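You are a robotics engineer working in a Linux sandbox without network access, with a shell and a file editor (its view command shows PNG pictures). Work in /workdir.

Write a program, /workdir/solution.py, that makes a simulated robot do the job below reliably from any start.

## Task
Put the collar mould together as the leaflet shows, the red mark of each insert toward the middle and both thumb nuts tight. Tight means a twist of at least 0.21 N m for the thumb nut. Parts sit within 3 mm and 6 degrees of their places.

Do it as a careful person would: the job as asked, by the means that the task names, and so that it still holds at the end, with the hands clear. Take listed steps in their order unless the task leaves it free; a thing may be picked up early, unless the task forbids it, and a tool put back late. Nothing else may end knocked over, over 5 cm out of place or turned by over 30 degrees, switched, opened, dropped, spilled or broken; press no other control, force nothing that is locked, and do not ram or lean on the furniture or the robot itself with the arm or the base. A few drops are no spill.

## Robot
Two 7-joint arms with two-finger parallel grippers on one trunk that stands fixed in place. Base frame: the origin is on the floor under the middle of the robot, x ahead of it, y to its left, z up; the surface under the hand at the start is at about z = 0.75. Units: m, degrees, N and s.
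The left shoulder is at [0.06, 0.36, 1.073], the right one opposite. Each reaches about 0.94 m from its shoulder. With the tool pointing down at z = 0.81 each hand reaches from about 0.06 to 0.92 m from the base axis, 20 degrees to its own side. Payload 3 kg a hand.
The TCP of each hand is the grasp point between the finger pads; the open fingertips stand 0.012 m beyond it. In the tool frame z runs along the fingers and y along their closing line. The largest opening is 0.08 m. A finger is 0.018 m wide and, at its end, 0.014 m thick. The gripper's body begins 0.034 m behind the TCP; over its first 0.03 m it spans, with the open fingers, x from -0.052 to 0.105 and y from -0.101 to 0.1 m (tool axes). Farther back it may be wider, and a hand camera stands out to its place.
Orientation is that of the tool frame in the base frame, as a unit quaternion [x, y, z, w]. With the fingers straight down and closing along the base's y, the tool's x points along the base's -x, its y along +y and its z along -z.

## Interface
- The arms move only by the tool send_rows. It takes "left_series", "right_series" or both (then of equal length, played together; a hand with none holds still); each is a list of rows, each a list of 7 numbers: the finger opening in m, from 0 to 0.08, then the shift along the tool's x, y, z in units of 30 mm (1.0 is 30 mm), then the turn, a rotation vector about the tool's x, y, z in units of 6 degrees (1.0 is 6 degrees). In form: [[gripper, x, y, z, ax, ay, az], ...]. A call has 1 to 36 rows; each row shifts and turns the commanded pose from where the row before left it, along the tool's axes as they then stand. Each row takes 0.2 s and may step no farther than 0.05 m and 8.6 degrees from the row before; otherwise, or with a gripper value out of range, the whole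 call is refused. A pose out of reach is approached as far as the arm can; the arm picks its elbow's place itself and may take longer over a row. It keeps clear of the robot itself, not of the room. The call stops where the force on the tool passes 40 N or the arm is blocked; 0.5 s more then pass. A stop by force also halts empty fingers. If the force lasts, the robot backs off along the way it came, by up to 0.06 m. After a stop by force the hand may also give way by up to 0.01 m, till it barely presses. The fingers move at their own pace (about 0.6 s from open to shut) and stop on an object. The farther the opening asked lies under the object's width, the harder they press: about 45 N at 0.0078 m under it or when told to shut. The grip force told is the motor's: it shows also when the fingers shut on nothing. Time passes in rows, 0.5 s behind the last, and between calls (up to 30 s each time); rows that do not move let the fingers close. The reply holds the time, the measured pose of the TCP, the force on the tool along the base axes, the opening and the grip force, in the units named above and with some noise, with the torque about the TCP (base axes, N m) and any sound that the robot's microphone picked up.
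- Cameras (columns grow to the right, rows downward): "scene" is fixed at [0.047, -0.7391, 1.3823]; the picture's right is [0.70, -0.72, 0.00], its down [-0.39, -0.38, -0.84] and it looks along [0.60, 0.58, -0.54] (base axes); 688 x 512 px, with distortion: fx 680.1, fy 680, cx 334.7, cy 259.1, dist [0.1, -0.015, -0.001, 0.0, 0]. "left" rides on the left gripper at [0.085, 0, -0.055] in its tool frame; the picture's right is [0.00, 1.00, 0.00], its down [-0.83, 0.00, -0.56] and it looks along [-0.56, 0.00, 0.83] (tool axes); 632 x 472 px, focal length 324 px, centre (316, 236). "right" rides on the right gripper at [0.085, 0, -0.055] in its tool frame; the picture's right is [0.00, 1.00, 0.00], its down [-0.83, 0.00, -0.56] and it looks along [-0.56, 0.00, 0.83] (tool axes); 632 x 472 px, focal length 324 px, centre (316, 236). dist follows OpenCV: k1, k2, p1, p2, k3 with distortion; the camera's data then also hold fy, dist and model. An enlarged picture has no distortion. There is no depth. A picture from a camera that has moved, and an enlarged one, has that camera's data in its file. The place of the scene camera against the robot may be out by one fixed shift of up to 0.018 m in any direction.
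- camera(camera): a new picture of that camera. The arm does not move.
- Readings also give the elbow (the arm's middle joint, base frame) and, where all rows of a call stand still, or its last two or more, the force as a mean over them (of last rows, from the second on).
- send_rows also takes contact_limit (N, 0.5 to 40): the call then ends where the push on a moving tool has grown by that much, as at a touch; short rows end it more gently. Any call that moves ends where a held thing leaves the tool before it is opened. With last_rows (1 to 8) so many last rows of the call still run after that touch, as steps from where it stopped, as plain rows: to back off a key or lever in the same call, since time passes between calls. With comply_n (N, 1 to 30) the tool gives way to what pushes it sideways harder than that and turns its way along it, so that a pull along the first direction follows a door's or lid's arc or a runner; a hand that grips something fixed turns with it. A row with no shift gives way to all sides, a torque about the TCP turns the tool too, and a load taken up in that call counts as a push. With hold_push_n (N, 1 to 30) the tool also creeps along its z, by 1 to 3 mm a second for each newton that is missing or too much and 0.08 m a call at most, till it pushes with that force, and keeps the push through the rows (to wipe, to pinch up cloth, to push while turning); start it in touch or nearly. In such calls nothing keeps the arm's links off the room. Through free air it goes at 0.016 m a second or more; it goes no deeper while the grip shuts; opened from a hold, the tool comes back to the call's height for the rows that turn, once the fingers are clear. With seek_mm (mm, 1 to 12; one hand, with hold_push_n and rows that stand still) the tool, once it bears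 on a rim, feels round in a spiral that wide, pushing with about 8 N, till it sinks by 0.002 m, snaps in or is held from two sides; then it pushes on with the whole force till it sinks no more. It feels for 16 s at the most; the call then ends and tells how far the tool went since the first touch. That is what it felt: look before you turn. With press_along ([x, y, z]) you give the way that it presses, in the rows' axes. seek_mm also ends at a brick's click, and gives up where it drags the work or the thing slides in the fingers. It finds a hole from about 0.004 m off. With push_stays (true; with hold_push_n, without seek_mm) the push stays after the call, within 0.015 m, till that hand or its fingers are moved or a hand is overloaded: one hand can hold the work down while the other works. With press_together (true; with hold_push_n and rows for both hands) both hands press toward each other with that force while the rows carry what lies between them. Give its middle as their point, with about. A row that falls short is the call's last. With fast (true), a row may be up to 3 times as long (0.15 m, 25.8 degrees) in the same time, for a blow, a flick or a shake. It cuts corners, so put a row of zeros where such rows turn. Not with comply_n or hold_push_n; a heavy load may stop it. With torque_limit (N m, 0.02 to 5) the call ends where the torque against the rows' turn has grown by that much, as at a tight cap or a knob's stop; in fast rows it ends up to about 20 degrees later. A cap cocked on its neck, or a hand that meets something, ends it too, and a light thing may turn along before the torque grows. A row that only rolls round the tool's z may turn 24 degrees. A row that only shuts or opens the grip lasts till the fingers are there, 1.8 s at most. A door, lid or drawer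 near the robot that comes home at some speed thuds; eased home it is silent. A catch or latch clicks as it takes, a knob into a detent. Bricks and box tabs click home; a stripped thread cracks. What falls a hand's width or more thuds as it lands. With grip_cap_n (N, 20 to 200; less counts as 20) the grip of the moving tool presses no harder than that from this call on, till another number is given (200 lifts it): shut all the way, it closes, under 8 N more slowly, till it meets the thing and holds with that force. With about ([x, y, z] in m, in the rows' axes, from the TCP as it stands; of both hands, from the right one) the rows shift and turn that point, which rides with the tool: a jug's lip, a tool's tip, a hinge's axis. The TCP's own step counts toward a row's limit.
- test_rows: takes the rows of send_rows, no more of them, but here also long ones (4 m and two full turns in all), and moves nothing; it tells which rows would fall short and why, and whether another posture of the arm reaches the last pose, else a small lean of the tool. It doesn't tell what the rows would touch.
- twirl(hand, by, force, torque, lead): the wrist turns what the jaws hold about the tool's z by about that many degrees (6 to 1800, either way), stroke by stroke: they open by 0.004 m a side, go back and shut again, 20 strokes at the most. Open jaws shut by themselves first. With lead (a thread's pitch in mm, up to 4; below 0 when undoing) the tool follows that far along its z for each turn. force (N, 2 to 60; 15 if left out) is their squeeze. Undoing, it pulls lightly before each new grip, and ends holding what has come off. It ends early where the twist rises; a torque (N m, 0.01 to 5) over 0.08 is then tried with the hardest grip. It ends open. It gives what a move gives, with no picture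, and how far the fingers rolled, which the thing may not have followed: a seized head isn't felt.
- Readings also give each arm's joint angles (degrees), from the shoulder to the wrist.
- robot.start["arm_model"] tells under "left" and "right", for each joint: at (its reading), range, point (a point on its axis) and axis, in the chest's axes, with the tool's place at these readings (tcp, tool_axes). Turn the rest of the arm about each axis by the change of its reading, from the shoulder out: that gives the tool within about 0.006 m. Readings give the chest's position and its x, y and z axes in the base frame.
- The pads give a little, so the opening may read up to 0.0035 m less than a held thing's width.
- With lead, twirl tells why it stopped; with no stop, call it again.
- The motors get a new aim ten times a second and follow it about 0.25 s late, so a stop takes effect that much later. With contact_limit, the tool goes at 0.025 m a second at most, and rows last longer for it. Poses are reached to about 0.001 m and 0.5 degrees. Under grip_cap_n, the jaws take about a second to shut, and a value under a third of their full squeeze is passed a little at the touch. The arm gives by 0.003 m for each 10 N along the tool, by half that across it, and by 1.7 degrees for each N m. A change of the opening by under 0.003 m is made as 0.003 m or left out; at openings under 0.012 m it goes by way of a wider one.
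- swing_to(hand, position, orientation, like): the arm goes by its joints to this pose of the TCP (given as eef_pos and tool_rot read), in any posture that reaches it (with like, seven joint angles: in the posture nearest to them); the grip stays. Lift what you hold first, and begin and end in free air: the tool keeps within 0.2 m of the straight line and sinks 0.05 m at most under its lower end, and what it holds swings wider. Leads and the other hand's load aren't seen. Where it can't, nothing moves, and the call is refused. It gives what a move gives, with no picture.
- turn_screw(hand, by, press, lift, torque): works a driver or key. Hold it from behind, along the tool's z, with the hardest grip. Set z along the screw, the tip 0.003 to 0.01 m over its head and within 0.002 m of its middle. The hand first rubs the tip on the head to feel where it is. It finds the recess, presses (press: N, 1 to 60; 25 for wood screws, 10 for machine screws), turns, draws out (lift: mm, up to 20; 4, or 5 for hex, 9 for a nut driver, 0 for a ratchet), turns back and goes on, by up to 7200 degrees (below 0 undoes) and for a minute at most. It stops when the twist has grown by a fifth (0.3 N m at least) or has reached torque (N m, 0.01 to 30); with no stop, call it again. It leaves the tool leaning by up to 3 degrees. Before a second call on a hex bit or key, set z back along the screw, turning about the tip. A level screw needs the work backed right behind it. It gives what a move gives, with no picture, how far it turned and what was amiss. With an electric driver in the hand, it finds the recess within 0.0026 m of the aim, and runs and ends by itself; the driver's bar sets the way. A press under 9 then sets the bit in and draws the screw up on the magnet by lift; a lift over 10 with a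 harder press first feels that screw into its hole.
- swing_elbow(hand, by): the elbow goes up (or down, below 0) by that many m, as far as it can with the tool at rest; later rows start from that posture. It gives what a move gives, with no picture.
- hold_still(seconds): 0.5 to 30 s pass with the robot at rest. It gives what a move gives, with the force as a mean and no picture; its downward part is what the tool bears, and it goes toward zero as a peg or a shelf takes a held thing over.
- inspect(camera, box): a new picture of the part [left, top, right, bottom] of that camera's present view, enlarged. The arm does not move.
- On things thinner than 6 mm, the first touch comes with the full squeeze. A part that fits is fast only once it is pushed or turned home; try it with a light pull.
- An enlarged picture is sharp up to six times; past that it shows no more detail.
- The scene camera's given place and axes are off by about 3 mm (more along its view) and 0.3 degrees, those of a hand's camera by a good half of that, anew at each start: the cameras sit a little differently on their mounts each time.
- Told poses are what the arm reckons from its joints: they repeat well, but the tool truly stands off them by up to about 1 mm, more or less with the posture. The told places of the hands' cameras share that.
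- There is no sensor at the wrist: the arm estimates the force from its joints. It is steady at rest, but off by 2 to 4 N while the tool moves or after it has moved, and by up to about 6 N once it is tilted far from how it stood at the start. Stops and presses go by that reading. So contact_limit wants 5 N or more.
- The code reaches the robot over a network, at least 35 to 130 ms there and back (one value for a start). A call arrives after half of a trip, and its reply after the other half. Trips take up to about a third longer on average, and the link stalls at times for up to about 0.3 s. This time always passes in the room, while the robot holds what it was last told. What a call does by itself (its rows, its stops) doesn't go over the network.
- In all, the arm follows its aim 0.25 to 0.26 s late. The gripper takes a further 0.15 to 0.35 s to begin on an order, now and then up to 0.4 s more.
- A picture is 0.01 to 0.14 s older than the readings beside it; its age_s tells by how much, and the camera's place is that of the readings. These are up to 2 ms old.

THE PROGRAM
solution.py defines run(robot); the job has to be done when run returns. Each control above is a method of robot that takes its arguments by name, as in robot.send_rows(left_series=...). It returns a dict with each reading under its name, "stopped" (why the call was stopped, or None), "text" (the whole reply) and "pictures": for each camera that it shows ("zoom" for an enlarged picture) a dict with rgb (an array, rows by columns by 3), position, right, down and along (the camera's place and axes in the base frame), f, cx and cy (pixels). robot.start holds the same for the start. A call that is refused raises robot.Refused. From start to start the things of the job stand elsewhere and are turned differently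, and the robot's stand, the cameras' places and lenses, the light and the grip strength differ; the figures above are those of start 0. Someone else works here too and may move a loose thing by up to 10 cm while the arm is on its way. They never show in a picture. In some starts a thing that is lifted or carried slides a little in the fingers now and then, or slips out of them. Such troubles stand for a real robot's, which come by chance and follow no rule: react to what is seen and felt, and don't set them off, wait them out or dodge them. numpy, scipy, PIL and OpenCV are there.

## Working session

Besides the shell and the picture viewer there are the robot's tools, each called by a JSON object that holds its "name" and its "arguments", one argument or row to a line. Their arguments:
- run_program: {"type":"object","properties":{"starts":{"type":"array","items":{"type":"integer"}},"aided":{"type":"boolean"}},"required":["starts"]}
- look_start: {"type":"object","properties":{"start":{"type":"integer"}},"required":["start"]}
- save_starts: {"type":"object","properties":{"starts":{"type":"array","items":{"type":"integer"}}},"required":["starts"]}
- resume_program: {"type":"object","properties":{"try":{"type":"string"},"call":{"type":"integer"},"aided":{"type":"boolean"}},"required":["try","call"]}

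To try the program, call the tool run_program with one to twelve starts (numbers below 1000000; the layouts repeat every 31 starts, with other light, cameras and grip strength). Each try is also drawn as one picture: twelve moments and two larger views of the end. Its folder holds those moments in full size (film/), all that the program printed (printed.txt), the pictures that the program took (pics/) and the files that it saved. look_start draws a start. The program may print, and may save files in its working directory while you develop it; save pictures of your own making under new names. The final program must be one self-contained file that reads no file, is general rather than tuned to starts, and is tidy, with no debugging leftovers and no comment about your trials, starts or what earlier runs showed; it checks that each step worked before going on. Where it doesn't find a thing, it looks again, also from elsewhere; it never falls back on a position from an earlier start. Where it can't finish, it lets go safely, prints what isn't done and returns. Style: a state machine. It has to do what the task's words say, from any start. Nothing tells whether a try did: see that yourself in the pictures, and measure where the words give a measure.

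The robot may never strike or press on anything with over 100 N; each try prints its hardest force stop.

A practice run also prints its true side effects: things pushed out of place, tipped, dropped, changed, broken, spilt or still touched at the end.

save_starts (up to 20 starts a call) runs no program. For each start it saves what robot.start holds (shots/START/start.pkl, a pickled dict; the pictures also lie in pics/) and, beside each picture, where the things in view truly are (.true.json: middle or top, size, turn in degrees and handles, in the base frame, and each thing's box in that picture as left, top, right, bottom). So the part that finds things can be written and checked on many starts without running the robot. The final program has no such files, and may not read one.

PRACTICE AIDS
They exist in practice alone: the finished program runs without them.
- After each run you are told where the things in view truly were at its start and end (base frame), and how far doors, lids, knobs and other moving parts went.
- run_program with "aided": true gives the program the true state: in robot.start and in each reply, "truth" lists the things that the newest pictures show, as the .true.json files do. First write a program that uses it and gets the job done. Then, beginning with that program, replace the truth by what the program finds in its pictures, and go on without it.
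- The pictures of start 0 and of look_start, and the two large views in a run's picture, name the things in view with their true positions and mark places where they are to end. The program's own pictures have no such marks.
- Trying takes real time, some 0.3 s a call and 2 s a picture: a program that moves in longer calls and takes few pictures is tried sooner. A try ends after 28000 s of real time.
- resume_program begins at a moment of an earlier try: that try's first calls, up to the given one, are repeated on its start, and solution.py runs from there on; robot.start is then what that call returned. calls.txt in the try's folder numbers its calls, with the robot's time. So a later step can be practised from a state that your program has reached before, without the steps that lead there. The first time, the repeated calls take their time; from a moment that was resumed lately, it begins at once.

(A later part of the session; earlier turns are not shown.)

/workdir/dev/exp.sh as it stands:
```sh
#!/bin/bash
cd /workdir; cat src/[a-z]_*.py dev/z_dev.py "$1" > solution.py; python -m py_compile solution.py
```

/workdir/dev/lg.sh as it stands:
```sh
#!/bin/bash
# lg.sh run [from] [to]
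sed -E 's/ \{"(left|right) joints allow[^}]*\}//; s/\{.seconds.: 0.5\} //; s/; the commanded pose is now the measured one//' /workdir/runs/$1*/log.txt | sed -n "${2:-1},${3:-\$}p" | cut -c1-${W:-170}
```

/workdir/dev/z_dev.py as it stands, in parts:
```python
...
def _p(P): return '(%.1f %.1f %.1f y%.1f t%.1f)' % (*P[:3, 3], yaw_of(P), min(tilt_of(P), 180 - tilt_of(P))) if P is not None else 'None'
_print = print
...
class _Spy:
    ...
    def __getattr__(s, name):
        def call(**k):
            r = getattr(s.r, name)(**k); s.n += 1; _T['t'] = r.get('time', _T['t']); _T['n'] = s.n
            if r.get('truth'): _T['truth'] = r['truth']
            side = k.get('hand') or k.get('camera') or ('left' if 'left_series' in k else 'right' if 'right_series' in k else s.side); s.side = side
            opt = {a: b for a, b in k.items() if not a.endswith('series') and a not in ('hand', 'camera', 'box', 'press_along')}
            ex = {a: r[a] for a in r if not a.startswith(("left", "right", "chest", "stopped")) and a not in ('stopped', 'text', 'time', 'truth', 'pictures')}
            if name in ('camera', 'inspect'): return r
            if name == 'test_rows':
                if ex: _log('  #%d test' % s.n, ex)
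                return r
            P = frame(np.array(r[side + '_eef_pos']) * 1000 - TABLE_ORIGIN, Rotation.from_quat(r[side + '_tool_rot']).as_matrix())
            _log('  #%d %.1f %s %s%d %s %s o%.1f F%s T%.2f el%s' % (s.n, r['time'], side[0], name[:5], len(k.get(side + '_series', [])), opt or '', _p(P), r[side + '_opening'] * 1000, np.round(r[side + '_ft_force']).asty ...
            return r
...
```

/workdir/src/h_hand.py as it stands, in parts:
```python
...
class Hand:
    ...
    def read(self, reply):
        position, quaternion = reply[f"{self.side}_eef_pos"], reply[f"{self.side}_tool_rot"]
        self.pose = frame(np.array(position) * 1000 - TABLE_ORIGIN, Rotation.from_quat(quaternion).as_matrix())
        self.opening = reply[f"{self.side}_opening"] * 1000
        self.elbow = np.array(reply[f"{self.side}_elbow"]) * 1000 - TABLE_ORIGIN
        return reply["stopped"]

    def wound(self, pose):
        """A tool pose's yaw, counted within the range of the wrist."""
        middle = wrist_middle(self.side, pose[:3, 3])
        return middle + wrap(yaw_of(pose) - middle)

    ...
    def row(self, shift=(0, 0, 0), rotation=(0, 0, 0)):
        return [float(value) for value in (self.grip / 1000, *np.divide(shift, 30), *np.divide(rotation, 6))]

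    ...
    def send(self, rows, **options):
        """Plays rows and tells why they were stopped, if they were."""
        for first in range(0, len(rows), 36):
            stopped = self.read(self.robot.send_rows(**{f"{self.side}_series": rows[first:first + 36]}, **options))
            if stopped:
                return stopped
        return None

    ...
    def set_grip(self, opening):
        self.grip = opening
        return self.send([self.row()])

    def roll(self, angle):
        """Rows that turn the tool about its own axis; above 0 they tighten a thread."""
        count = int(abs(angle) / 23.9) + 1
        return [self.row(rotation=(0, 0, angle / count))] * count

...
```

{"name": "run_program", "arguments": {
  "starts": [0,8,7,14]
}}

```text
start 0: the program ran to its end; ended at 473 s after 315 calls; force stops 0; side effects: none; picture: runs/022_start0/film.png
truly, at the start (base frame, m): mould base middle [0.618, -0.022, 0.785], turned -171.0 degrees; cavity insert middle [0.708, 0.147, 0.763], turned -9.0 degrees; core pin middle [0.574, -0.211, 0.774], turned -67.0 degrees; guide pin middle [0.652, -0.431, 0.77], turned 163.0 degrees; cavity insert middle [0.631, 0.192, 0.763], turned 97.0 degrees; core pin middle [0.59, -0.246, 0.774], turned -67.0 degrees; guide pin middle [0.73, -0.332, 0.77], turned 75.0 degrees; cover plate middle [0.522, 0.239, 0.756], turned -98.0 degrees; sprue bush middle [0.617, -0.54, 0.761], turned -39.0 degrees; thumb nut middle [0.493, -0.287, 0.759], turned 87.0 degrees; thumb nut middle [0.603, -0.449, 0.759], turned -137.0 degrees; pin block middle [0.607, -0.288, 0.758], turned -67.0 degrees; leaflet middle [0.865, -0.107, 0.883], turned -91.0 degrees
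truly, at the end (base frame, m): mould base middle [0.618, -0.022, 0.785], turned -172.0 degrees; cavity insert middle [0.582, -0.028, 0.779], turned 8.0 degrees; core pin middle [0.582, -0.028, 0.786], turned -67.0 degrees; guide pin middle [0.545, -0.033, 0.786], turned 156.0 degrees; cavity insert middle [0.654, -0.016, 0.779], turned -171.0 degrees; core pin middle [0.654, -0.017, 0.787], turned -66.0 degrees; guide pin middle [0.692, -0.011, 0.786], turned 69.0 degrees; cover plate middle [0.619, -0.023, 0.798], turned -172.0 degrees; sprue bush middle [0.619, -0.023, 0.804], turned -30.0 degrees; thumb nut middle [0.521, -0.036, 0.813], turned 65.0 degrees; thumb nut middle [0.715, -0.008, 0.813], turned -160.0 degrees; pin block middle [0.607, -0.288, 0.758], turned -66.0 degrees
cavity insert in place
cavity insert in place
core pin in place
core pin in place
guide pin in place
guide pin in place
cover plate in place
sprue bush in place
thumb nut in place
thumb nut tight
thumb nut in place
thumb nut tight
the mould is together and both nuts are tight
t=473

start 8: the program ran to its end; ended at 426 s after 300 calls; force stops 0; side effects: none; picture: runs/022_start8/film.png
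truly, at the start (base frame, m): mould base middle [0.745, -0.02, 0.785], turned -163.0 degrees; cavity insert middle [0.752, 0.147, 0.763], turned 174.0 degrees; core pin middle [0.818, -0.245, 0.774], turned -84.0 degrees; guide pin middle [0.647, -0.31, 0.77], turned -71.0 degrees; cavity insert middle [0.821, 0.366, 0.763], turned -131.0 degrees; core pin middle [0.822, -0.284, 0.774], turned -84.0 degrees; guide pin middle [0.746, -0.321, 0.77], turned 62.0 degrees; cover plate middle [0.654, 0.236, 0.756], turned -94.0 degrees; sprue bush middle [0.807, -0.171, 0.761], turned 30.0 degrees; thumb nut middle [0.754, -0.174, 0.759], turned 23.0 degrees; thumb nut middle [0.68, -0.232, 0.759], turned -18.0 degrees; pin block middle [0.826, -0.329, 0.758], turned -84.0 degrees
truly, at the end (base frame, m): mould base middle [0.696, -0.045, 0.785], turned -111.0 degrees; core pin middle [0.709, -0.011, 0.787], turned -80.0 degrees; guide pin middle [0.67, -0.114, 0.786], turned -62.0 degrees; core pin middle [0.684, -0.078, 0.786], turned -81.0 degrees; guide pin middle [0.723, 0.025, 0.786], turned 71.0 degrees; cover plate middle [0.697, -0.045, 0.798], turned -111.0 degrees; sprue bush middle [0.742, -0.134, 0.762], turned 59.0 degrees; thumb nut middle [0.754, -0.174, 0.759], turned 23.0 degrees; thumb nut middle [0.68, -0.232, 0.759], turned -18.0 degrees
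approach: the cavity insert is not where it was
drag: the left hand did not get through: it fell short
survey: the left hand did not get through: it fell short
drag: the right hand did not get through: it fell short
survey: the right hand did not get through: it fell short
cavity insert in place
cavity insert in place
core pin in place
core pin in place
guide pin in place
guide pin in place
cover plate in place
carry: the right hand did not get through: stopped in row 3 (right hand): the held thing left the tool; the commanded pose is now the measured one
not found: sprue bush
not done: sprue bush, thumb nut, thumb nut, tightening a nut, tightening a nut
t=426

start 7: the program ran to its end; ended at 629 s after 469 calls; force stops 4, the hardest at 40 N; side effects: none; picture: runs/022_start7/film.png
truly, at the start (base frame, m): mould base middle [0.657, 0.048, 0.785], turned -80.0 degrees; cavity insert middle [0.754, 0.269, 0.763], turned -12.0 degrees; core pin middle [0.632, -0.146, 0.774], turned -88.0 degrees; guide pin middle [0.771, 0.096, 0.77], turned -17.0 degrees; cavity insert middle [0.663, 0.275, 0.763], turned 77.0 degrees; core pin middle [0.633, -0.185, 0.774], turned -88.0 degrees; guide pin middle [0.539, -0.239, 0.77], turned -99.0 degrees; cover plate middle [0.569, 0.308, 0.756], turned 91.0 degrees; sprue bush middle [0.539, -0.022, 0.761], turned 146.0 degrees; thumb nut middle [0.791, -0.208, 0.759], turned 165.0 degrees; thumb nut middle [0.717, -0.328, 0.759], turned -146.0 degrees; pin block middle [0.634, -0.23, 0.758], turned -88.0 degrees
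truly, at the end (base frame, m): mould base middle [0.653, 0.049, 0.785], turned -78.0 degrees; cavity insert middle [0.645, 0.084, 0.779], turned -78.0 degrees; core pin middle [0.645, 0.084, 0.787], turned -80.0 degrees; guide pin middle [0.638, 0.121, 0.787], turned -81.0 degrees; cavity insert middle [0.66, 0.014, 0.779], turned 102.0 degrees; core pin middle [0.66, 0.014, 0.787], turned -79.0 degrees; guide pin middle [0.668, -0.023, 0.786], turned -88.0 degrees; cover plate middle [0.654, 0.048, 0.798], turned 102.0 degrees; sprue bush middle [0.654, 0.048, 0.804], turned 143.0 degrees; thumb nut middle [0.673, -0.047, 0.813], turned 149.0 degrees; thumb nut middle [0.632, 0.145, 0.82], turned -143.0 degrees; pin block middle [0.634, -0.23, 0.758], turned -88.0 degrees
cavity insert in place
approach: the cavity insert is not where it was
cavity insert in place
core pin in place
core pin in place
guide pin in place
guide pin in place
cover plate in place
sprue bush in place
thumb nut in place
thumb nut tight
carry: the left hand did not get through: stopped in row 1 (left hand): the force on the tool passed its limit at 40 N (the readings are from after the stop); the commanded pose is now the measured one
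recover: the left hand did not get through: stopped in row 1 (left hand): the held thing left the tool; the commanded pose is now the measured one
carry: the left hand did not get through: stopped in row 1 (left hand): the held thing left the tool; the commanded pose is now the measured one
carry: the left hand did not get through: stopped in row 1 (left hand): the held thing left the tool; the commanded pose is now the measured one
carry: the left hand did not get through: stopped in row 1 (left hand): the force on the tool passed its limit at 40 N (the readings are from after the stop); the commanded pose is now the measured one
recover: the left hand did not get through: stopped in row 1 (left hand): the held thing left the tool; the commanded pose is now the measured one
carry: the left hand did not get through: stopped in row 1 (left hand): the force on the tool passed its limit at 40 N (the readings are from after the stop); the commanded pose is now the measured one
recover: the left hand did not get through: stopped in row 1 (left hand): the held thing left the tool; the commanded pose is now the measured one
carry: the left hand did not get through: stopped in row 1 (left hand): the held thing left the tool; the commanded pose is now the measured one
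carry: the left hand did not get through: stopped in row 1 (left hand): the held thing left the tool; the commanded pose is now the measured one
not done: thumb nut, tightening a nut
t=629

start 14: the program ran to its end; ended at 622 s after 365 calls; force stops 1, the hardest at 40 N; side effects: none; picture: runs/022_start14/film.png
truly, at the start (base frame, m): mould base middle [0.645, -0.043, 0.785], turned -13.0 degrees; cavity insert middle [0.736, 0.171, 0.763], turned -32.0 degrees; core pin middle [0.654, -0.194, 0.774], turned -116.0 degrees; guide pin middle [0.751, -0.315, 0.77], turned 5.0 degrees; cavity insert middle [0.804, 0.299, 0.763], turned 28.0 degrees; core pin middle [0.637, -0.229, 0.774], turned -116.0 degrees; guide pin middle [0.797, -0.282, 0.77], turned -150.0 degrees; cover plate middle [0.572, 0.212, 0.756], turned -84.0 degrees; sprue bush middle [0.685, -0.402, 0.761], turned -164.0 degrees; thumb nut middle [0.613, -0.427, 0.759], turned 129.0 degrees; thumb nut middle [0.767, -0.453, 0.759], turned -150.0 degrees; pin block middle [0.618, -0.27, 0.758], turned -116.0 degrees; leaflet middle [0.902, -0.026, 0.883], turned -93.0 degrees
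truly, at the end (base frame, m): mould base middle [0.644, -0.043, 0.785], turned -13.0 degrees; cavity insert middle [0.68, -0.051, 0.779], turned 167.0 degrees; core pin middle [0.68, -0.051, 0.786], turned -116.0 degrees; guide pin middle [0.716, -0.06, 0.786], turned 7.0 degrees; cavity insert middle [0.609, -0.035, 0.779], turned -14.0 degrees; core pin middle [0.609, -0.035, 0.786], turned -118.0 degrees; guide pin middle [0.573, -0.026, 0.786], turned -158.0 degrees; cover plate middle [0.645, -0.043, 0.798], turned -13.0 degrees; sprue bush middle [0.645, -0.044, 0.804], turned -162.0 degrees; thumb nut middle [0.74, -0.066, 0.813], turned 103.0 degrees; thumb nut middle [0.549, -0.02, 0.813], turned 178.0 degrees; pin block middle [0.618, -0.27, 0.758], turned -116.0 degrees
cavity insert in place
cavity insert in place
core pin in place
core pin in place
guide pin in place
guide pin in place
cover plate in place
sprue bush in place
thumb nut in place
thumb nut tight
thumb nut in place
screw: the nut is not tight
thumb nut tight
the mould is together and both nuts are tight
t=622
```

```bash
cd /workdir && f(){ sed -E "s/ el\[[^]]*\]//; s/\{'stops so far[^}]*\}//; s/stopped in row ([0-9]+) \((left|right) hand\)/r\1/"; }; echo == 14; n=$(grep -n "^SCREW" runs/022_start14/log.txt | sed -n 2p | cut -d: -f1); W=260 dev/lg.sh 022_start14 $n | grep -v -e hold_0 | f | cut -c1-200| head -52 | grep -v "send_1[234]  (" 
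```

```text
== 14
SCREW t=385 call 282
  #283 389.5 r send_18  (549.4 -20.3 117.6 y-150.1 t0.1) o36.9 F[0 0 2] T0.20  
  #284 390.4 r swing0 {'by': 0.2} (549.4 -20.5 117.8 y-150.2 t0.1) o36.9 F[ 0 -1  2] T0.17  
    fit v[72] n2394 (646.2 -43.6 0.1 y166.4 t0.0) moved [ 0.2 -0.3  0.1] share 0.78
  #287 392.9 r send_2  (550.8 -20.3 98.1 y-150.2 t0.1) o36.9 F[ 0 -2  1] T0.12  
  #288 394.3 r send_4 {'contact_limit': 9} (551.3 -20.3 82.3 y-150.2 t0.1) o36.9 F[-1  0  1] T0.12  
  #289 395.5 r send_1  (550.7 -19.2 82.1 y-150.1 t0.5) o30.4 F[-2  1  1] T0.23  
  #290 399.3 r send_11 {'hold_push_n': 4, 'torque_limit': 0.35} (549.1 -18.9 81.3 y-50.6 t0.1) o30.4 F[-7  1  3] T0.13  
  #292 406.9 r send_12 {'torque_limit': 0.35} (549.0 -18.9 79.6 y-50.1 t0.0) o30.0 F[-5  3  1] T0.08  
  #294 414.5 r send_12 {'torque_limit': 0.35} (549.4 -19.5 78.4 y-50.7 t0.1) o30.0 F[-6  2  0] T0.15  
  #296 422.3 r send_12 {'torque_limit': 0.35} (549.3 -19.2 77.4 y-50.1 t0.0) o30.0 F[-7  0  2] T0.07  
  #298 430.1 r send_12 {'torque_limit': 0.35} (549.4 -19.3 76.0 y-50.4 t0.2) o30.4 F[-6 -1  2] T0.10  
  #300 437.9 r send_12 {'torque_limit': 0.35} (549.5 -19.4 75.0 y-50.3 t0.2) o30.4 F[-6  2  2] T0.03  
  #302 446.3 r send_12 {'torque_limit': 0.35} (549.2 -19.4 74.1 y-49.9 t0.0) o30.0 F[-6  1  2] T0.04  
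  #304 453.9 r send_12 {'torque_limit': 0.35} (549.3 -19.5 73.4 y-50.4 t0.1) o30.0 F[-5  0  0] T0.05  
  #306 460.7 r send_12 {'torque_limit': 0.35} (549.7 -20.9 72.0 y84.6 t0.2) o30.0 F[-5 -1  0] T0.02 r7: the torque grew by the amount asked 
  #307 464.1 r send_8  (549.6 -20.3 71.6 y-149.7 t0.1) o30.0 F[-3  2  0] T0.01  
  #308 465.6 r send_4  (550.2 -21.4 71.5 y120.4 t0.3) o30.0 F[ 2 -1  1] T0.13  
  #309 468.6 r send_6  (549.5 -20.4 71.9 y-150.5 t0.1) o30.0 F[-1  1  2] T0.28  
  #310 474.8 r twirl0 {'by': 40, 'force': 45, 'torque': 0.27} (549.8 -20.5 71.8 y169.7 t0.0) o47.1 F[ 0 -2  2] T-0.02  {'fingers rolled': 40.0, 'strokes': 1}
  #311 477.3 r send_4  (549.4 -20.4 72.0 y-150.1 t0.2) o30.0 F[-2 -1  2] T0.01  
  #312 479.4 r send_12 {'torque_limit': 0.35} (549.1 -20.2 71.5 y97.5 t0.1) o30.4 F[0 0 1] T0.10 r8: the force on the tool passed its limit at 40 N (the readings are from after the stop) {'stops so fa
  #313 482.4 r send_7  (549.7 -20.4 71.7 y-150.1 t0.1) o30.0 F[ 0 -2  2] T0.08  
  #314 483.8 r send_4  (548.6 -19.8 71.5 y120.0 t0.1) o30.0 F[-2 -1  2] T0.28  
  #315 486.7 r send_6  (549.2 -20.7 72.3 y-150.3 t0.2) o30.0 F[ 1 -2  2] T0.07  
  #316 502.4 r twirl0 {'by': 40, 'force': 45, 'torque': 0.27} (549.2 -20.7 72.1 y154.6 t0.6) o46.0 F[-1  0  2] T0.07  
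  #317 505.0 r send_5  (549.3 -20.7 72.1 y-150.5 t0.6) o30.0 F[ 1 -1  1] T0.07  
  #318 507.5 r send_12 {'torque_limit': 0.35} (549.3 -21.1 71.4 y121.4 t0.4) o30.0 F[0 0 1] T0.11 r6: the torque grew by the amount asked 
  #319 510.3 r send_6  (549.0 -20.7 71.4 y-150.1 t0.5) o30.0 F[0 3 0] T0.26  
  #320 511.6 r send_4  (549.4 -21.6 71.3 y120.1 t0.3) o30.0 F[ 1 -3  2] T0.28  
  #321 514.6 r send_6  (549.4 -20.6 71.6 y-150.3 t0.6) o30.0 F[0 0 0] T0.01  
  #322 521.4 r twirl0 {'by': 40, 'force': 45, 'torque': 0.27} (549.3 -20.9 71.3 y169.6 t0.6) o46.0 F[-1  0  2] T0.09  
  #323 524.0 r send_4  (549.8 -20.5 71.6 y-150.0 t0.9) o30.0 F[ 2  0 -1] T0.19  
  #324 528.1 r send_12 {'torque_limit': 0.35} (549.0 -20.9 71.8 y-50.1 t0.7) o30.4 F[0 0 1] T0.08  
  #326 535.7 r send_12 {'torque_limit': 0.35} (549.1 -20.7 72.0 y-50.4 t0.7) o30.4 F[-2 -1  2] T0.13  
  #328 542.8 r send_12 {'torque_limit': 0.35} (548.9 -20.3 71.4 y97.0 t0.7) o30.4 F[-1 -1  0] T0.15 r7: the torque grew by the amount asked 
  #329 544.0 r send_1  (548.9 -20.3 71.4 y97.0 t0.7) o43.3 F[-1  0  0] T0.10  
  #330 545.6 r send_5  (548.4 -20.7 115.8 y97.0 t0.7) o43.3 F[-1 -1  0] T0.17  
    fit v[73] n2266 (645.2 -43.9 0.2 y166.5 t0.0) moved [-0.3  0.4  0.2] share 0.80
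    fit v[73, 74] n128 (549.1 -21.0 53.4 y166.5 t0.6) moved [-0.5 -0.1 -0.7] share 0.85
PRINT screw: the nut is not tight
RECOVER t=547 call 333
```

```bash
cd /workdir && f(){ sed -E "s/ el\[[^]]*\]//; s/\{'stops so far[^}]*\}//; s/stopped in row ([0-9]+) \((left|right) hand\)/r\1/"; }; echo == 7; n=$(grep -n "leg thumb nut" runs/022_start7/log.txt | sed -n 2p | cut -d: -f1); W=260 dev/lg.sh 022_start7 $n | grep -v -e hold_0 | f | cut -c1-170| head -42 | tail -28; echo == 8;  W=260 dev/lg.sh 022_start8 | grep -A9 -B2 "^DRAG" | f | grep -v hold_0| cut -c1-140; dev/lg.sh 022_start8 | grep -E "leg mould|things" | cut -c1-110
```

```text
== 7
    fit v[74, 75] n128 (641.5 144.4 81.0 y9.6 t0.8) moved [ 0.1  0.2 -0.3] share 0.85
    fit v[74] n2266 (658.4 47.0 -0.1 y100.2 t0.0) moved [ 0.3 -0.1 -0.1] share 0.78
  hold [-0.3  0.  19.1] axis [-0.6 -0. ] target (641.0 143.8 62.9 y10.2 t0.0) tool (640.8 143.3 81.9 y70.2 t0.6)
LOWER t=384 call 296
  #297 385.2 r send_1  (640.7 143.7 99.0 y70.0 t0.3) o29.9 F[-1  1  1] T0.13  
  #298 385.9 r send_1  (641.1 142.6 92.8 y70.6 t0.9) o29.9 F[0 1 2] T0.11  
  #299 387.8 r send_4 {'contact_limit': 8} (640.1 143.0 80.3 y70.2 t0.5) o29.9 F[0 2 3] T0.08 r4: the force on the tool changed by as much as was asked; the commanded pos
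RELEASE t=388 call 299
  #300 388.9 r send_1  (641.2 143.6 80.2 y70.2 t0.5) o43.0 F[-1  1  3] T0.07  
  #301 390.4 r send_5  (640.4 142.9 125.5 y70.2 t0.7) o43.0 F[-1  0  0] T-0.13  
CHECK t=390 call 301
    fit v[76] n2266 (658.3 46.8 -0.0 y100.0 t0.0) moved [-0.1 -0.2 -0. ] share 0.77
    fit v[76, 77] n128 (640.6 143.7 60.6 y100.0 t0.7) moved [-0.6  0.1 -2.4] share 0.83
CHOOSE t=392 call 304
  #305 395.1 r send_12  (498.8 -259.7 429.0 y-0.3 t0.2) o43.0 F[0 0 0] T0.01  
  #306 test {'every row is in reach': ''}
  #307 test {'every row is in reach': ''}
  leg thumb nut left cost 0.0 grasp (640.6 143.9 79.6 y-65.0 t0.7) goal (641.2 143.6 63.0 y100.0 t0.0) seat
APPROACH t=395 call 307
  #308 397.3 l send_8  (640.0 144.5 125.5 y-65.0 t0.3) o42.8 F[0 0 0] T-0.01  
    fit v[78, 79] n128 (640.7 144.4 60.5 y100.0 t0.7) moved [-0.6  0.6 -0.1] share 0.80
GRASP t=398 call 311
  #312 399.7 l send_3  (640.7 144.7 96.6 y-64.8 t0.8) o42.8 F[0 0 0] T0.16  
  #313 401.0 l send_4 {'contact_limit': 9} (640.8 144.6 78.8 y-65.4 t0.8) o42.8 F[-1  0 -1] T0.14  
  #314 402.2 l send_1  (640.9 144.6 78.5 y-65.4 t0.8) o29.9 F[ 0  0 -1] T0.16  
CARRY t=402 call 314
  #315 403.2 l send_1  (639.3 145.4 89.7 y-65.4 t0.7) o29.7 F[ 0  0 -4] T-0.10 r1: the force on the tool passed its limit at 40 N (the readings are from after the stop) 
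PRINT carry: the left hand did not get through: r1: the force on the tool passed its limit at 40 N (the readings are from after the stop)
== 8
  #40 74.5 l send_1 {'contact_limit': 9} (837.1 8.2 45.5 y-162.2 t28.8) o29.6 F[ 0 -2 -1] T0.28  
  #41 75.8 l send_1  (837.3 8.8 45.7 y-162.2 t28.8) o18.0 F[-1 -1 -1] T0.24  
DRAG t=76 call 41
  #42 81.2 l send_24  (777.1 147.5 47.3 y-123.7 t28.5) o18.0 F[  0 -17   0] T0.09  
PRINT drag: the left hand did not get through: it fell short
RECOVER t=81 call 42
  #43 82.7 l send_1  (777.2 147.2 47.4 y-123.8 t28.5) o32.0 F[ 0 -3  0] T0.10  
SURVEY t=83 call 43
  #44 84.0 l send_1  (778.4 157.6 49.1 y-122.7 t28.9) o79.6 F[-1 -2  0] T0.00  
PRINT survey: the left hand did not get through: it fell short
RECOVER t=84 call 44
SURVEY t=84 call 44
--
  #66 122.6 r send_1 {'contact_limit': 9} (661.3 -12.7 43.2 y53.5 t0.1) o29.6 F[-2 -1  1] T0.16  
  #67 123.8 r send_1  (661.6 -12.8 43.2 y53.5 t0.1) o18.0 F[-1 -2  1] T0.15  
DRAG t=124 call 67
  #68 127.9 r send_18  (661.0 -139.3 43.7 y70.0 t0.3) o18.0 F[ 0 12  0] T-0.03  
PRINT drag: the right hand did not get through: it fell short
RECOVER t=128 call 68
  #69 129.5 r send_1  (660.9 -139.1 43.7 y70.0 t0.3) o32.0 F[-1 -1  0] T-0.02  
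SURVEY t=130 call 69
  #70 131.3 l send_6  (678.9 160.3 324.7 y-0.2 t8.4) o79.6 F[-1  1  0] T-0.08  
  #73 135.0 r send_10  (681.6 -167.4 324.3 y-0.4 t8.4) o80.0 F[-1  0 -1] T0.06  
PRINT survey: the right hand did not get through: it fell short
  things ['moul(745.0 -20.9 0.0 y17.3 t0.0)', 'pin (825.4 -330.4 0.0 y95.8 t0.0)', 'leaf(910.4 -22.4 0.0 y-93.
  things ['moul(745.1 -20.6 0.0 y17.2 t0.0)', 'pin (825.8 -329.9 0.0 y95.8 t0.0)', 'leaf(910.1 -25.0 0.0 y-93.
  leg mould base left cost 6.4 grasp (838.1 8.2 46.7 y-162.8 t29.0) goal (725.0 76.4 0.0 y56.7 t0.0) table
  things ['moul(719.1 66.6 0.0 y54.1 t0.0)', 'pin (825.6 -329.8 0.0 y95.8 t0.0)', 'leaf(910.0 -25.1 0.0 y-93.6
  leg mould base right cost 0.1 grasp (661.4 -13.0 44.0 y54.1 t0.0) goal (695.0 -55.6 0.0 y70.0 t0.0) table
  things ['moul(696.4 -45.6 0.0 y69.2 t0.0)', 'pin (825.6 -329.4 0.0 y95.7 t0.0)', 'leaf(910.5 -25.2 0.0 y-93.
  things ['moul(697.1 -45.0 0.0 y69.2 t0.0)', 'pin (825.7 -330.2 0.0 y96.1 t0.0)', 'leaf(909.7 -24.8 0.0 y-93.
```

```bash
cd /workdir && for s in 0 7 14; do grep twirl runs/022_start$s/log.txt | sed -E "s/\{'by[^}]*\}//; s/ el\[[^]]*\]//" | cut -c1-220; done; cat > dev/x4.py <<'E'

def _run(robot):
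    h=Hand(robot,'right'); h.grip=0; robot.side='right'; yaw=h.wound(h.pose); y0=209.5
    def T(n=4): return np.round([robot.send_rows(right_series=[h.row()]*2)['right_torque'][2] for _ in range(n)],2).tolist()
    _print(robot.start['right_grasp_force'],yaw)
    def regrip():
        h.grip=37; rows=[h.row()]+h.roll(h.wound(h.pose)-yaw); h.grip=0; h.send(rows+[h.row()])
    for kw in (dict(by=40,force=15,torque=.25,lead=1.5),dict(by=40,force=15,torque=.25,lead=1.5),dict(by=40,force=45,torque=.25,lead=1.5),dict(by=40,force=15,torque=.3,lead=1.5),dict(by=40,force=15,torque=.35,lead=1.5),dict(by=40,force=15,torque=.45,lead=1.5),dict(by=40,force=15,torque=.22,lead=1.5)):
        t=robot.hold_still(seconds=.5)['time']
        r=robot.twirl(hand='right',**kw); s=h.read(r); _print(kw,'%.0fs'%(r['time']-t),s,r.get('fingers rolled'),_p(h.pose))
        regrip()
E
dev/exp.sh dev/x4.py
```

```text
  #236 276.8 r twirl0  (520.9 -36.5 79.9 y170.2 t0.5) o45.9 F[ 0 -1  0] T-0.31  {'fingers rolled': 40.0, 'strokes': 1}
  #252 336.4 r twirl0  (521.1 -36.4 73.9 y-150.7 t0.4) o45.9 F[ 0 -1  0] T-0.25 the twist at the wrist rose to the torque asked for {'fingers rolled': 1.0, 'strokes': 2}
  #309 463.0 r twirl0  (715.8 -7.2 72.2 y-158.1 t0.3) o47.4 F[ 0 -1  0] T-0.34 the twist at the wrist rose to the torque asked for {'fingers rolled': 1.0, 'strokes': 2}
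  #275 363.1 r twirl0  (674.0 -48.8 71.4 y-160.7 t0.1) o46.0 F[-1  0  1] T0.04 the twist at the wrist rose to the torque asked for {'stops so far': '1, the hardest at 40 N', 'fingers rolled': 2.0, 'strokes': 2}
  #254 356.7 r twirl0  (741.4 -65.0 71.4 y-179.5 t0.0) o47.1 F[-1 -1  1] T0.05 the twist at the wrist rose to the torque asked for {'fingers rolled': 17.0, 'strokes': 2}
  #310 474.8 r twirl0  (549.8 -20.5 71.8 y169.7 t0.0) o47.1 F[ 0 -2  2] T-0.02  {'fingers rolled': 40.0, 'strokes': 1}
  #316 502.4 r twirl0  (549.2 -20.7 72.1 y154.6 t0.6) o46.0 F[-1  0  2] T0.07  {'stops so far': '1, the hardest at 40 N', 'fingers rolled': 40.0, 'strokes': 2}
  #322 521.4 r twirl0  (549.3 -20.9 71.3 y169.6 t0.6) o46.0 F[-1  0  2] T0.09  {'stops so far': '1, the hardest at 40 N', 'fingers rolled': 40.0, 'strokes': 1}
  #359 611.7 r twirl0  (549.8 -19.6 77.9 y-152.1 t0.3) o45.6 F[-2  0  2] T0.07 the twist at the wrist rose to the torque asked for {'stops so far': '1, the hardest at 40 N', 'fingers rolled': 1.0, 'strokes': 2}
```

{"name": "resume_program", "arguments": {
  "try": "022_start14",
  "call": 309
}}

```text
start 14: the program ran to its end; ended at 566 s after 21 calls; force stops 0; side effects: mould nut is still touched; picture: runs/023_start14/film.png
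truly, at the start (base frame, m): mould base middle [0.645, -0.043, 0.785], turned -13.0 degrees; cavity insert middle [0.736, 0.171, 0.763], turned -32.0 degrees; core pin middle [0.654, -0.194, 0.774], turned -116.0 degrees; guide pin middle [0.751, -0.315, 0.77], turned 5.0 degrees; cavity insert middle [0.804, 0.299, 0.763], turned 28.0 degrees; core pin middle [0.637, -0.229, 0.774], turned -116.0 degrees; guide pin middle [0.797, -0.282, 0.77], turned -150.0 degrees; cover plate middle [0.572, 0.212, 0.756], turned -84.0 degrees; sprue bush middle [0.685, -0.402, 0.761], turned -164.0 degrees; thumb nut middle [0.613, -0.427, 0.759], turned 129.0 degrees; thumb nut middle [0.767, -0.453, 0.759], turned -150.0 degrees; pin block middle [0.618, -0.27, 0.758], turned -116.0 degrees; leaflet middle [0.902, -0.026, 0.883], turned -93.0 degrees
truly, at the end (base frame, m): mould base middle [0.645, -0.043, 0.785], turned -13.0 degrees; cavity insert middle [0.68, -0.051, 0.779], turned 167.0 degrees; guide pin middle [0.717, -0.06, 0.786], turned 7.0 degrees; cavity insert middle [0.61, -0.035, 0.779], turned -14.0 degrees; core pin middle [0.61, -0.035, 0.786], turned -118.0 degrees; guide pin middle [0.573, -0.026, 0.786], turned -158.0 degrees; cover plate middle [0.645, -0.044, 0.798], turned -13.0 degrees; sprue bush middle [0.646, -0.044, 0.804], turned -162.0 degrees; thumb nut middle [0.74, -0.066, 0.813], turned 103.0 degrees; thumb nut middle [0.55, -0.021, 0.813], turned -175.0 degrees; pin block middle [0.618, -0.27, 0.758], turned -116.0 degrees; leaflet middle [0.902, -0.026, 0.883], turned -93.0 degrees
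24.4 209.54541966894493
{'by': 40, 'force': 15, 'torque': 0.25, 'lead': 1.5} 6s None 40.0 (550.0 -20.2 71.9 y169.4 t0.0)
{'by': 40, 'force': 15, 'torque': 0.25, 'lead': 1.5} 14s None 40.0 (549.5 -20.2 71.6 y170.9 t0.2)
{'by': 40, 'force': 45, 'torque': 0.25, 'lead': 1.5} 6s None 40.0 (549.8 -20.2 72.1 y169.6 t0.3)
{'by': 40, 'force': 15, 'torque': 0.3, 'lead': 1.5} 12s the twist at the wrist rose to the torque asked for 2.0 (550.4 -20.0 71.9 y-163.3 t0.2)
{'by': 40, 'force': 15, 'torque': 0.35, 'lead': 1.5} 15s None 40.0 (550.1 -20.7 71.8 y157.4 t0.1)
{'by': 40, 'force': 15, 'torque': 0.45, 'lead': 1.5} 7s None 40.0 (550.3 -20.7 71.4 y169.4 t0.1)
{'by': 40, 'force': 15, 'torque': 0.22, 'lead': 1.5} 12s the twist at the wrist rose to the torque asked for 2.0 (550.4 -20.4 71.8 y-163.6 t0.2)
t=566
```

```bash
cd /workdir && sed -i "s/o%.1f F%s T%.2f el%s' % (s.n/o%.1f g%.0f F%s T%.2f el%s' % (s.n/; s/r\[side + '_opening'\] \* 1000, np.round/r[side + '_opening'] * 1000, r[side + '_grasp_force'], np.round/" dev/z_dev.py && cat > dev/x4.py <<'E'

def _run(robot):
    h=Hand(robot,'right'); h.grip=0; robot.side='right'; yaw=h.wound(h.pose)
    _print([robot.hold_still(seconds=.5)['right_grasp_force'] for _ in range(3)])
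    def regrip(g):
        h.grip=37; rows=[h.row()]+h.roll(h.wound(h.pose)-yaw); h.grip=g; h.send(rows+[h.row()]*2)
    for g in (37,0):
        out=[]
        for lim in ((.05,.1,.15,.2,.25,.3) if g else (.2,.25,.3,.35,.4,.45,.5)):
            o=[]
            for k in range(3):
                regrip(g); t0=robot.hold_still(seconds=.5)['right_torque'][2]
                r=robot.send_rows(right_series=[h.row(rotation=(0,0,4))]*10,torque_limit=lim); s=h.read(r)
                o.append('%s%.0f(%.2f)'%('S' if s else '-',yaw-h.wound(h.pose),r['right_torque'][2]-t0))
            _print(g,lim,o,r['right_grasp_force'])
    h.set_grip(45)
E
dev/exp.sh dev/x4.py
```

```text
(no output)
```

{"name": "resume_program", "arguments": {
  "try": "022_start14",
  "call": 309
}}

```text
start 14: the program ran to its end; ended at 691 s after 121 calls; force stops 0; side effects: none; picture: runs/024_start14/film.png
truly, at the start (base frame, m): mould base middle [0.645, -0.043, 0.785], turned -13.0 degrees; cavity insert middle [0.736, 0.171, 0.763], turned -32.0 degrees; core pin middle [0.654, -0.194, 0.774], turned -116.0 degrees; guide pin middle [0.751, -0.315, 0.77], turned 5.0 degrees; cavity insert middle [0.804, 0.299, 0.763], turned 28.0 degrees; core pin middle [0.637, -0.229, 0.774], turned -116.0 degrees; guide pin middle [0.797, -0.282, 0.77], turned -150.0 degrees; cover plate middle [0.572, 0.212, 0.756], turned -84.0 degrees; sprue bush middle [0.685, -0.402, 0.761], turned -164.0 degrees; thumb nut middle [0.613, -0.427, 0.759], turned 129.0 degrees; thumb nut middle [0.767, -0.453, 0.759], turned -150.0 degrees; pin block middle [0.618, -0.27, 0.758], turned -116.0 degrees; leaflet middle [0.902, -0.026, 0.883], turned -93.0 degrees
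truly, at the end (base frame, m): mould base middle [0.645, -0.043, 0.785], turned -13.0 degrees; cavity insert middle [0.68, -0.051, 0.779], turned 167.0 degrees; guide pin middle [0.717, -0.06, 0.786], turned 7.0 degrees; cavity insert middle [0.61, -0.035, 0.779], turned -14.0 degrees; core pin middle [0.61, -0.035, 0.786], turned -118.0 degrees; guide pin middle [0.573, -0.026, 0.786], turned -158.0 degrees; cover plate middle [0.645, -0.043, 0.798], turned -13.0 degrees; sprue bush middle [0.646, -0.044, 0.804], turned -162.0 degrees; thumb nut middle [0.74, -0.066, 0.813], turned 103.0 degrees; thumb nut middle [0.55, -0.021, 0.813], turned -177.0 degrees; pin block middle [0.618, -0.27, 0.758], turned -116.0 degrees; leaflet middle [0.902, -0.026, 0.883], turned -93.0 degrees
[23.8, 23.9, 24.4]
37 0.05 ['S4(0.07)', 'S36(0.04)', 'S4(0.05)'] 0.2
37 0.1 ['-40(-0.12)', 'S5(0.14)', 'S27(0.09)'] 0.1
37 0.15 ['-40(0.04)', '-40(-0.02)', '-40(-0.09)'] 0.0
37 0.2 ['-40(-0.06)', '-40(-0.08)', '-40(0.12)'] 0.2
37 0.25 ['-40(-0.16)', '-40(0.05)', '-40(0.00)'] 0.2
37 0.3 ['-40(0.04)', '-40(0.06)', '-40(0.18)'] 0.0
0 0.2 ['-39(0.03)', 'S38(-0.02)', 'S7(-0.37)'] 24.0
0 0.25 ['S11(-0.07)', 'S2(-0.11)', 'S2(-0.19)'] 23.5
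0 0.3 ['S2(0.00)', 'S13(0.15)', 'S4(0.05)'] 24.4
0 0.35 ['S14(-0.34)', '-39(0.44)', 'S15(-0.01)'] 24.1
0 0.4 ['-39(0.40)', 'S13(-0.03)', 'S15(0.25)'] 24.1
0 0.45 ['-39(0.19)', 'S39(0.10)', '-39(0.05)'] 23.9
0 0.5 ['-40(0.38)', '-40(0.14)', '-40(0.23)'] 23.6
t=691
```

```bash
cd /workdir && grep -rhoE "grasp_force[^,]{0,12}" runs/00[2-8]*/printed.txt runs/00[2-8]*/log.txt 2>/dev/null | sort | uniq -c | sort -rn | head -5; grep -h "g[0-9]" runs/00[5-8]*/printed.txt | head -5; cat > dev/x5.py <<'E'

def _run(robot):
    _print(robot.start['right_grasp_force'],robot.start['left_grasp_force'],robot.start['right_opening'],robot.start['left_opening'])
    s='right' if robot.start['right_grasp_force']>robot.start['left_grasp_force'] else 'left'; robot.side=s
    _print([robot.send_rows(**{s+'_series':[[0,0,0,0,0,0,0]]*3},**k)[s+'_grasp_force'] for k in ({},{'grip_cap_n':200},{})])
E
dev/exp.sh dev/x5.py; grep -m1 -A4 "^GRASP" runs/022_start14/log.txt | cut -c1-100
```

```text
      3 grasp_force: 0.1
      3 grasp_force: 0.0
      2 grasp_force'
GRASP t=33 call 19
  #20 34.4 l send_3  (736.9 171.2 43.0 y-32.0 t0.2) o60.0 F[0 0 1] T0.00 el[344 297 471]  
  #21 35.8 l send_4 {'contact_limit': 9} (737.1 171.0 27.3 y-31.6 t0.3) o60.0 F[0 0 2] T0.00 el[349 
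  #22 37.4 l send_1  (737.0 171.0 27.5 y-31.6 t0.3) o44.1 F[0 0 2] T0.02 el[349 295 462]  
CARRY t=37 call 22
```

{"name": "resume_program", "arguments": {
  "try": "022_start14",
  "call": 23
}}

```text
start 14: the program ran to its end; ended at 42 s after 3 calls; force stops 0; side effects: mould insert is still touched; picture: runs/025_start14/film.png
truly, at the start (base frame, m): mould base middle [0.645, -0.043, 0.785], turned -13.0 degrees; cavity insert middle [0.736, 0.171, 0.763], turned -32.0 degrees; core pin middle [0.654, -0.194, 0.774], turned -116.0 degrees; guide pin middle [0.751, -0.315, 0.77], turned 5.0 degrees; cavity insert middle [0.804, 0.299, 0.763], turned 28.0 degrees; core pin middle [0.637, -0.229, 0.774], turned -116.0 degrees; guide pin middle [0.797, -0.282, 0.77], turned -150.0 degrees; cover plate middle [0.572, 0.212, 0.756], turned -84.0 degrees; sprue bush middle [0.685, -0.402, 0.761], turned -164.0 degrees; thumb nut middle [0.613, -0.427, 0.759], turned 129.0 degrees; thumb nut middle [0.767, -0.453, 0.759], turned -150.0 degrees; pin block middle [0.618, -0.27, 0.758], turned -116.0 degrees; leaflet middle [0.902, -0.026, 0.883], turned -93.0 degrees
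truly, at the end (base frame, m): mould base middle [0.645, -0.043, 0.785], turned -13.0 degrees; cavity insert middle [0.736, 0.171, 0.818], turned -32.0 degrees; core pin middle [0.654, -0.194, 0.774], turned -116.0 degrees; guide pin middle [0.751, -0.315, 0.77], turned 5.0 degrees; cavity insert middle [0.804, 0.299, 0.763], turned 28.0 degrees; core pin middle [0.637, -0.229, 0.774], turned -116.0 degrees; guide pin middle [0.797, -0.282, 0.77], turned -150.0 degrees; cover plate middle [0.572, 0.212, 0.756], turned -84.0 degrees; sprue bush middle [0.685, -0.402, 0.761], turned -164.0 degrees; thumb nut middle [0.613, -0.427, 0.759], turned 129.0 degrees; thumb nut middle [0.767, -0.453, 0.759], turned -150.0 degrees; leaflet middle [0.902, -0.026, 0.883], turned -93.0 degrees; pin block middle [0.618, -0.27, 0.758], turned -116.0 degrees
0.1 24.2 0.0802 0.0441
[23.7, 23.6, 23.9]
t=42
```

```bash
cd /workdir && f(){ sed -E "s/ el\[[^]]*\]//; s/\{'stops so far[^}]*\}//; s/stopped in row ([0-9]+) \((left|right) hand\)/r\1/; s/'torque_limit'/tl/"; }; for s in 7 0; do n=$(grep -n "^SCREW" runs/022_start$s/log.txt | sed -n 1p | cut -d: -f1); W=260 dev/lg.sh 022_start$s $n | grep -v -e hold_0 | f | cut -c1-130| head -34 | grep -E "tl|twirl|send_4  "; done; dev/lg.sh 022_start8 | grep -B6 "PRINT carry" | f | cut -c1-150
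```

```text
  #255 282.9 r send_11 {'hold_push_n': 4, tl: 0.35} (674.2 -48.1 79.7 y-58.6 t0.2) o29.9 F[-5 -1  2] T-0.01  
  #257 290.4 r send_12 {tl: 0.35} (674.6 -48.6 78.6 y-58.3 t0.1) o29.9 F[-6  2  4] T0.02  
  #259 297.9 r send_12 {tl: 0.35} (674.4 -48.2 77.4 y-58.4 t0.1) o29.9 F[-6  2  5] T0.03  
  #261 305.7 r send_12 {tl: 0.35} (674.4 -48.5 76.6 y-58.1 t0.1) o30.4 F[-5 -2  3] T0.05  
  #263 313.6 r send_12 {tl: 0.35} (674.3 -48.3 74.8 y-58.4 t0.0) o29.9 F[-6 -1  3] T-0.02  
  #265 321.5 r send_12 {tl: 0.35} (674.3 -48.2 74.0 y-57.9 t0.0) o29.9 F[-7 -1  2] T-0.03  
  #267 329.0 r send_12 {tl: 0.35} (674.1 -48.3 72.5 y-58.3 t0.1) o29.9 F[-6  0  2] T0.03  
  #269 336.5 r send_12 {tl: 0.35} (674.5 -48.4 71.7 y-58.2 t0.3) o30.1 F[-5  0  1] T0.01  
  #271 343.6 r send_12 {tl: 0.35} (674.2 -49.7 71.2 y70.0 t0.3) o29.9 F[-2  1  1] T0.08 r8: the force on the tool passed its limit
  #273 348.3 r send_4  (675.0 -50.3 71.2 y112.2 t0.1) o30.1 F[2 1 2] T0.24  
  #275 363.1 r twirl0 {'by': 40, 'force': 45, 'torque': 0.27} (674.0 -48.8 71.4 y-160.7 t0.1) o46.0 F[-1  0  1] T0.04 the twist at
  #228 246.7 r send_11 {'hold_push_n': 4, tl: 0.35} (520.8 -35.9 82.3 y-49.5 t0.2) o30.0 F[-2 -4  4] T-0.20  
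  #230 254.2 r send_12 {tl: 0.35} (520.6 -35.3 81.1 y-50.4 t0.1) o30.0 F[-4 -2  5] T-0.56  
  #232 262.9 r send_12 {tl: 0.35} (520.1 -36.2 80.1 y6.8 t0.5) o30.0 F[ 2 -1  1] T-0.27 r11: the torque grew by the amount asked 
  #234 268.2 r send_4  (520.9 -35.6 79.4 y119.6 t0.2) o29.6 F[1 1 0] T-0.39  
  #236 276.8 r twirl0 {'by': 40, 'force': 45, 'torque': 0.27} (520.9 -36.5 79.9 y170.2 t0.5) o45.9 F[ 0 -1  0] T-0.31  {'fingers r
  #237 279.2 r send_4  (521.0 -36.3 80.3 y-150.1 t0.3) o30.0 F[ 0 -1  0] T-0.24  
  #238 282.1 r send_12 {tl: 0.35} (521.7 -36.7 79.2 y-50.6 t0.2) o30.0 F[2 2 1] T-0.31  
  #240 289.4 r send_12 {tl: 0.35} (521.9 -36.5 78.2 y-50.3 t0.4) o29.6 F[3 2 0] T-0.37  
  #242 296.8 r send_12 {tl: 0.35} (521.5 -36.5 76.7 y-50.2 t0.0) o30.0 F[3 2 1] T-0.32  
  #244 303.9 r send_12 {tl: 0.35} (521.9 -36.9 75.7 y-49.7 t0.0) o30.0 F[2 1 1] T-0.24  
  #246 311.8 r send_12 {tl: 0.35} (521.7 -36.8 75.1 y-50.3 t0.4) o30.0 F[3 1 3] T-0.24  
  #248 317.6 r send_12 {tl: 0.35} (520.6 -36.3 73.5 y160.7 t0.5) o30.0 F[0 3 1] T-0.40 r5: the torque grew by the amount asked 
  #250 321.5 r send_4  (520.8 -35.6 73.8 y120.8 t0.7) o30.0 F[2 0 0] T0.11  
  #252 336.4 r twirl0 {'by': 40, 'force': 45, 'torque': 0.27} (521.1 -36.4 73.9 y-150.7 t0.4) o45.9 F[ 0 -1  0] T-0.25 the twist a
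GRASP t=340 call 262
  #263 341.7 r send_3  (807.5 -172.8 40.2 y60.3 t0.1) o36.0 F[ 0 -1  2] T0.07  
  #264 342.9 r send_3 {'contact_limit': 9} (807.7 -172.7 25.3 y59.7 t0.2) o36.0 F[ 0 -2  1] T-0.04  
  #265 344.0 r send_1  (807.8 -172.6 25.5 y59.7 t0.3) o23.2 F[ 0 -1  1] T-0.06  
CARRY t=344 call 265
  #266 345.5 r send_3  (807.8 -172.7 91.9 y59.7 t0.3) o0.0 F[-2 -1  0] T-0.07 r3: the held thing left the tool 
PRINT carry: the right hand did not get through: r3: the held thing left the tool
```

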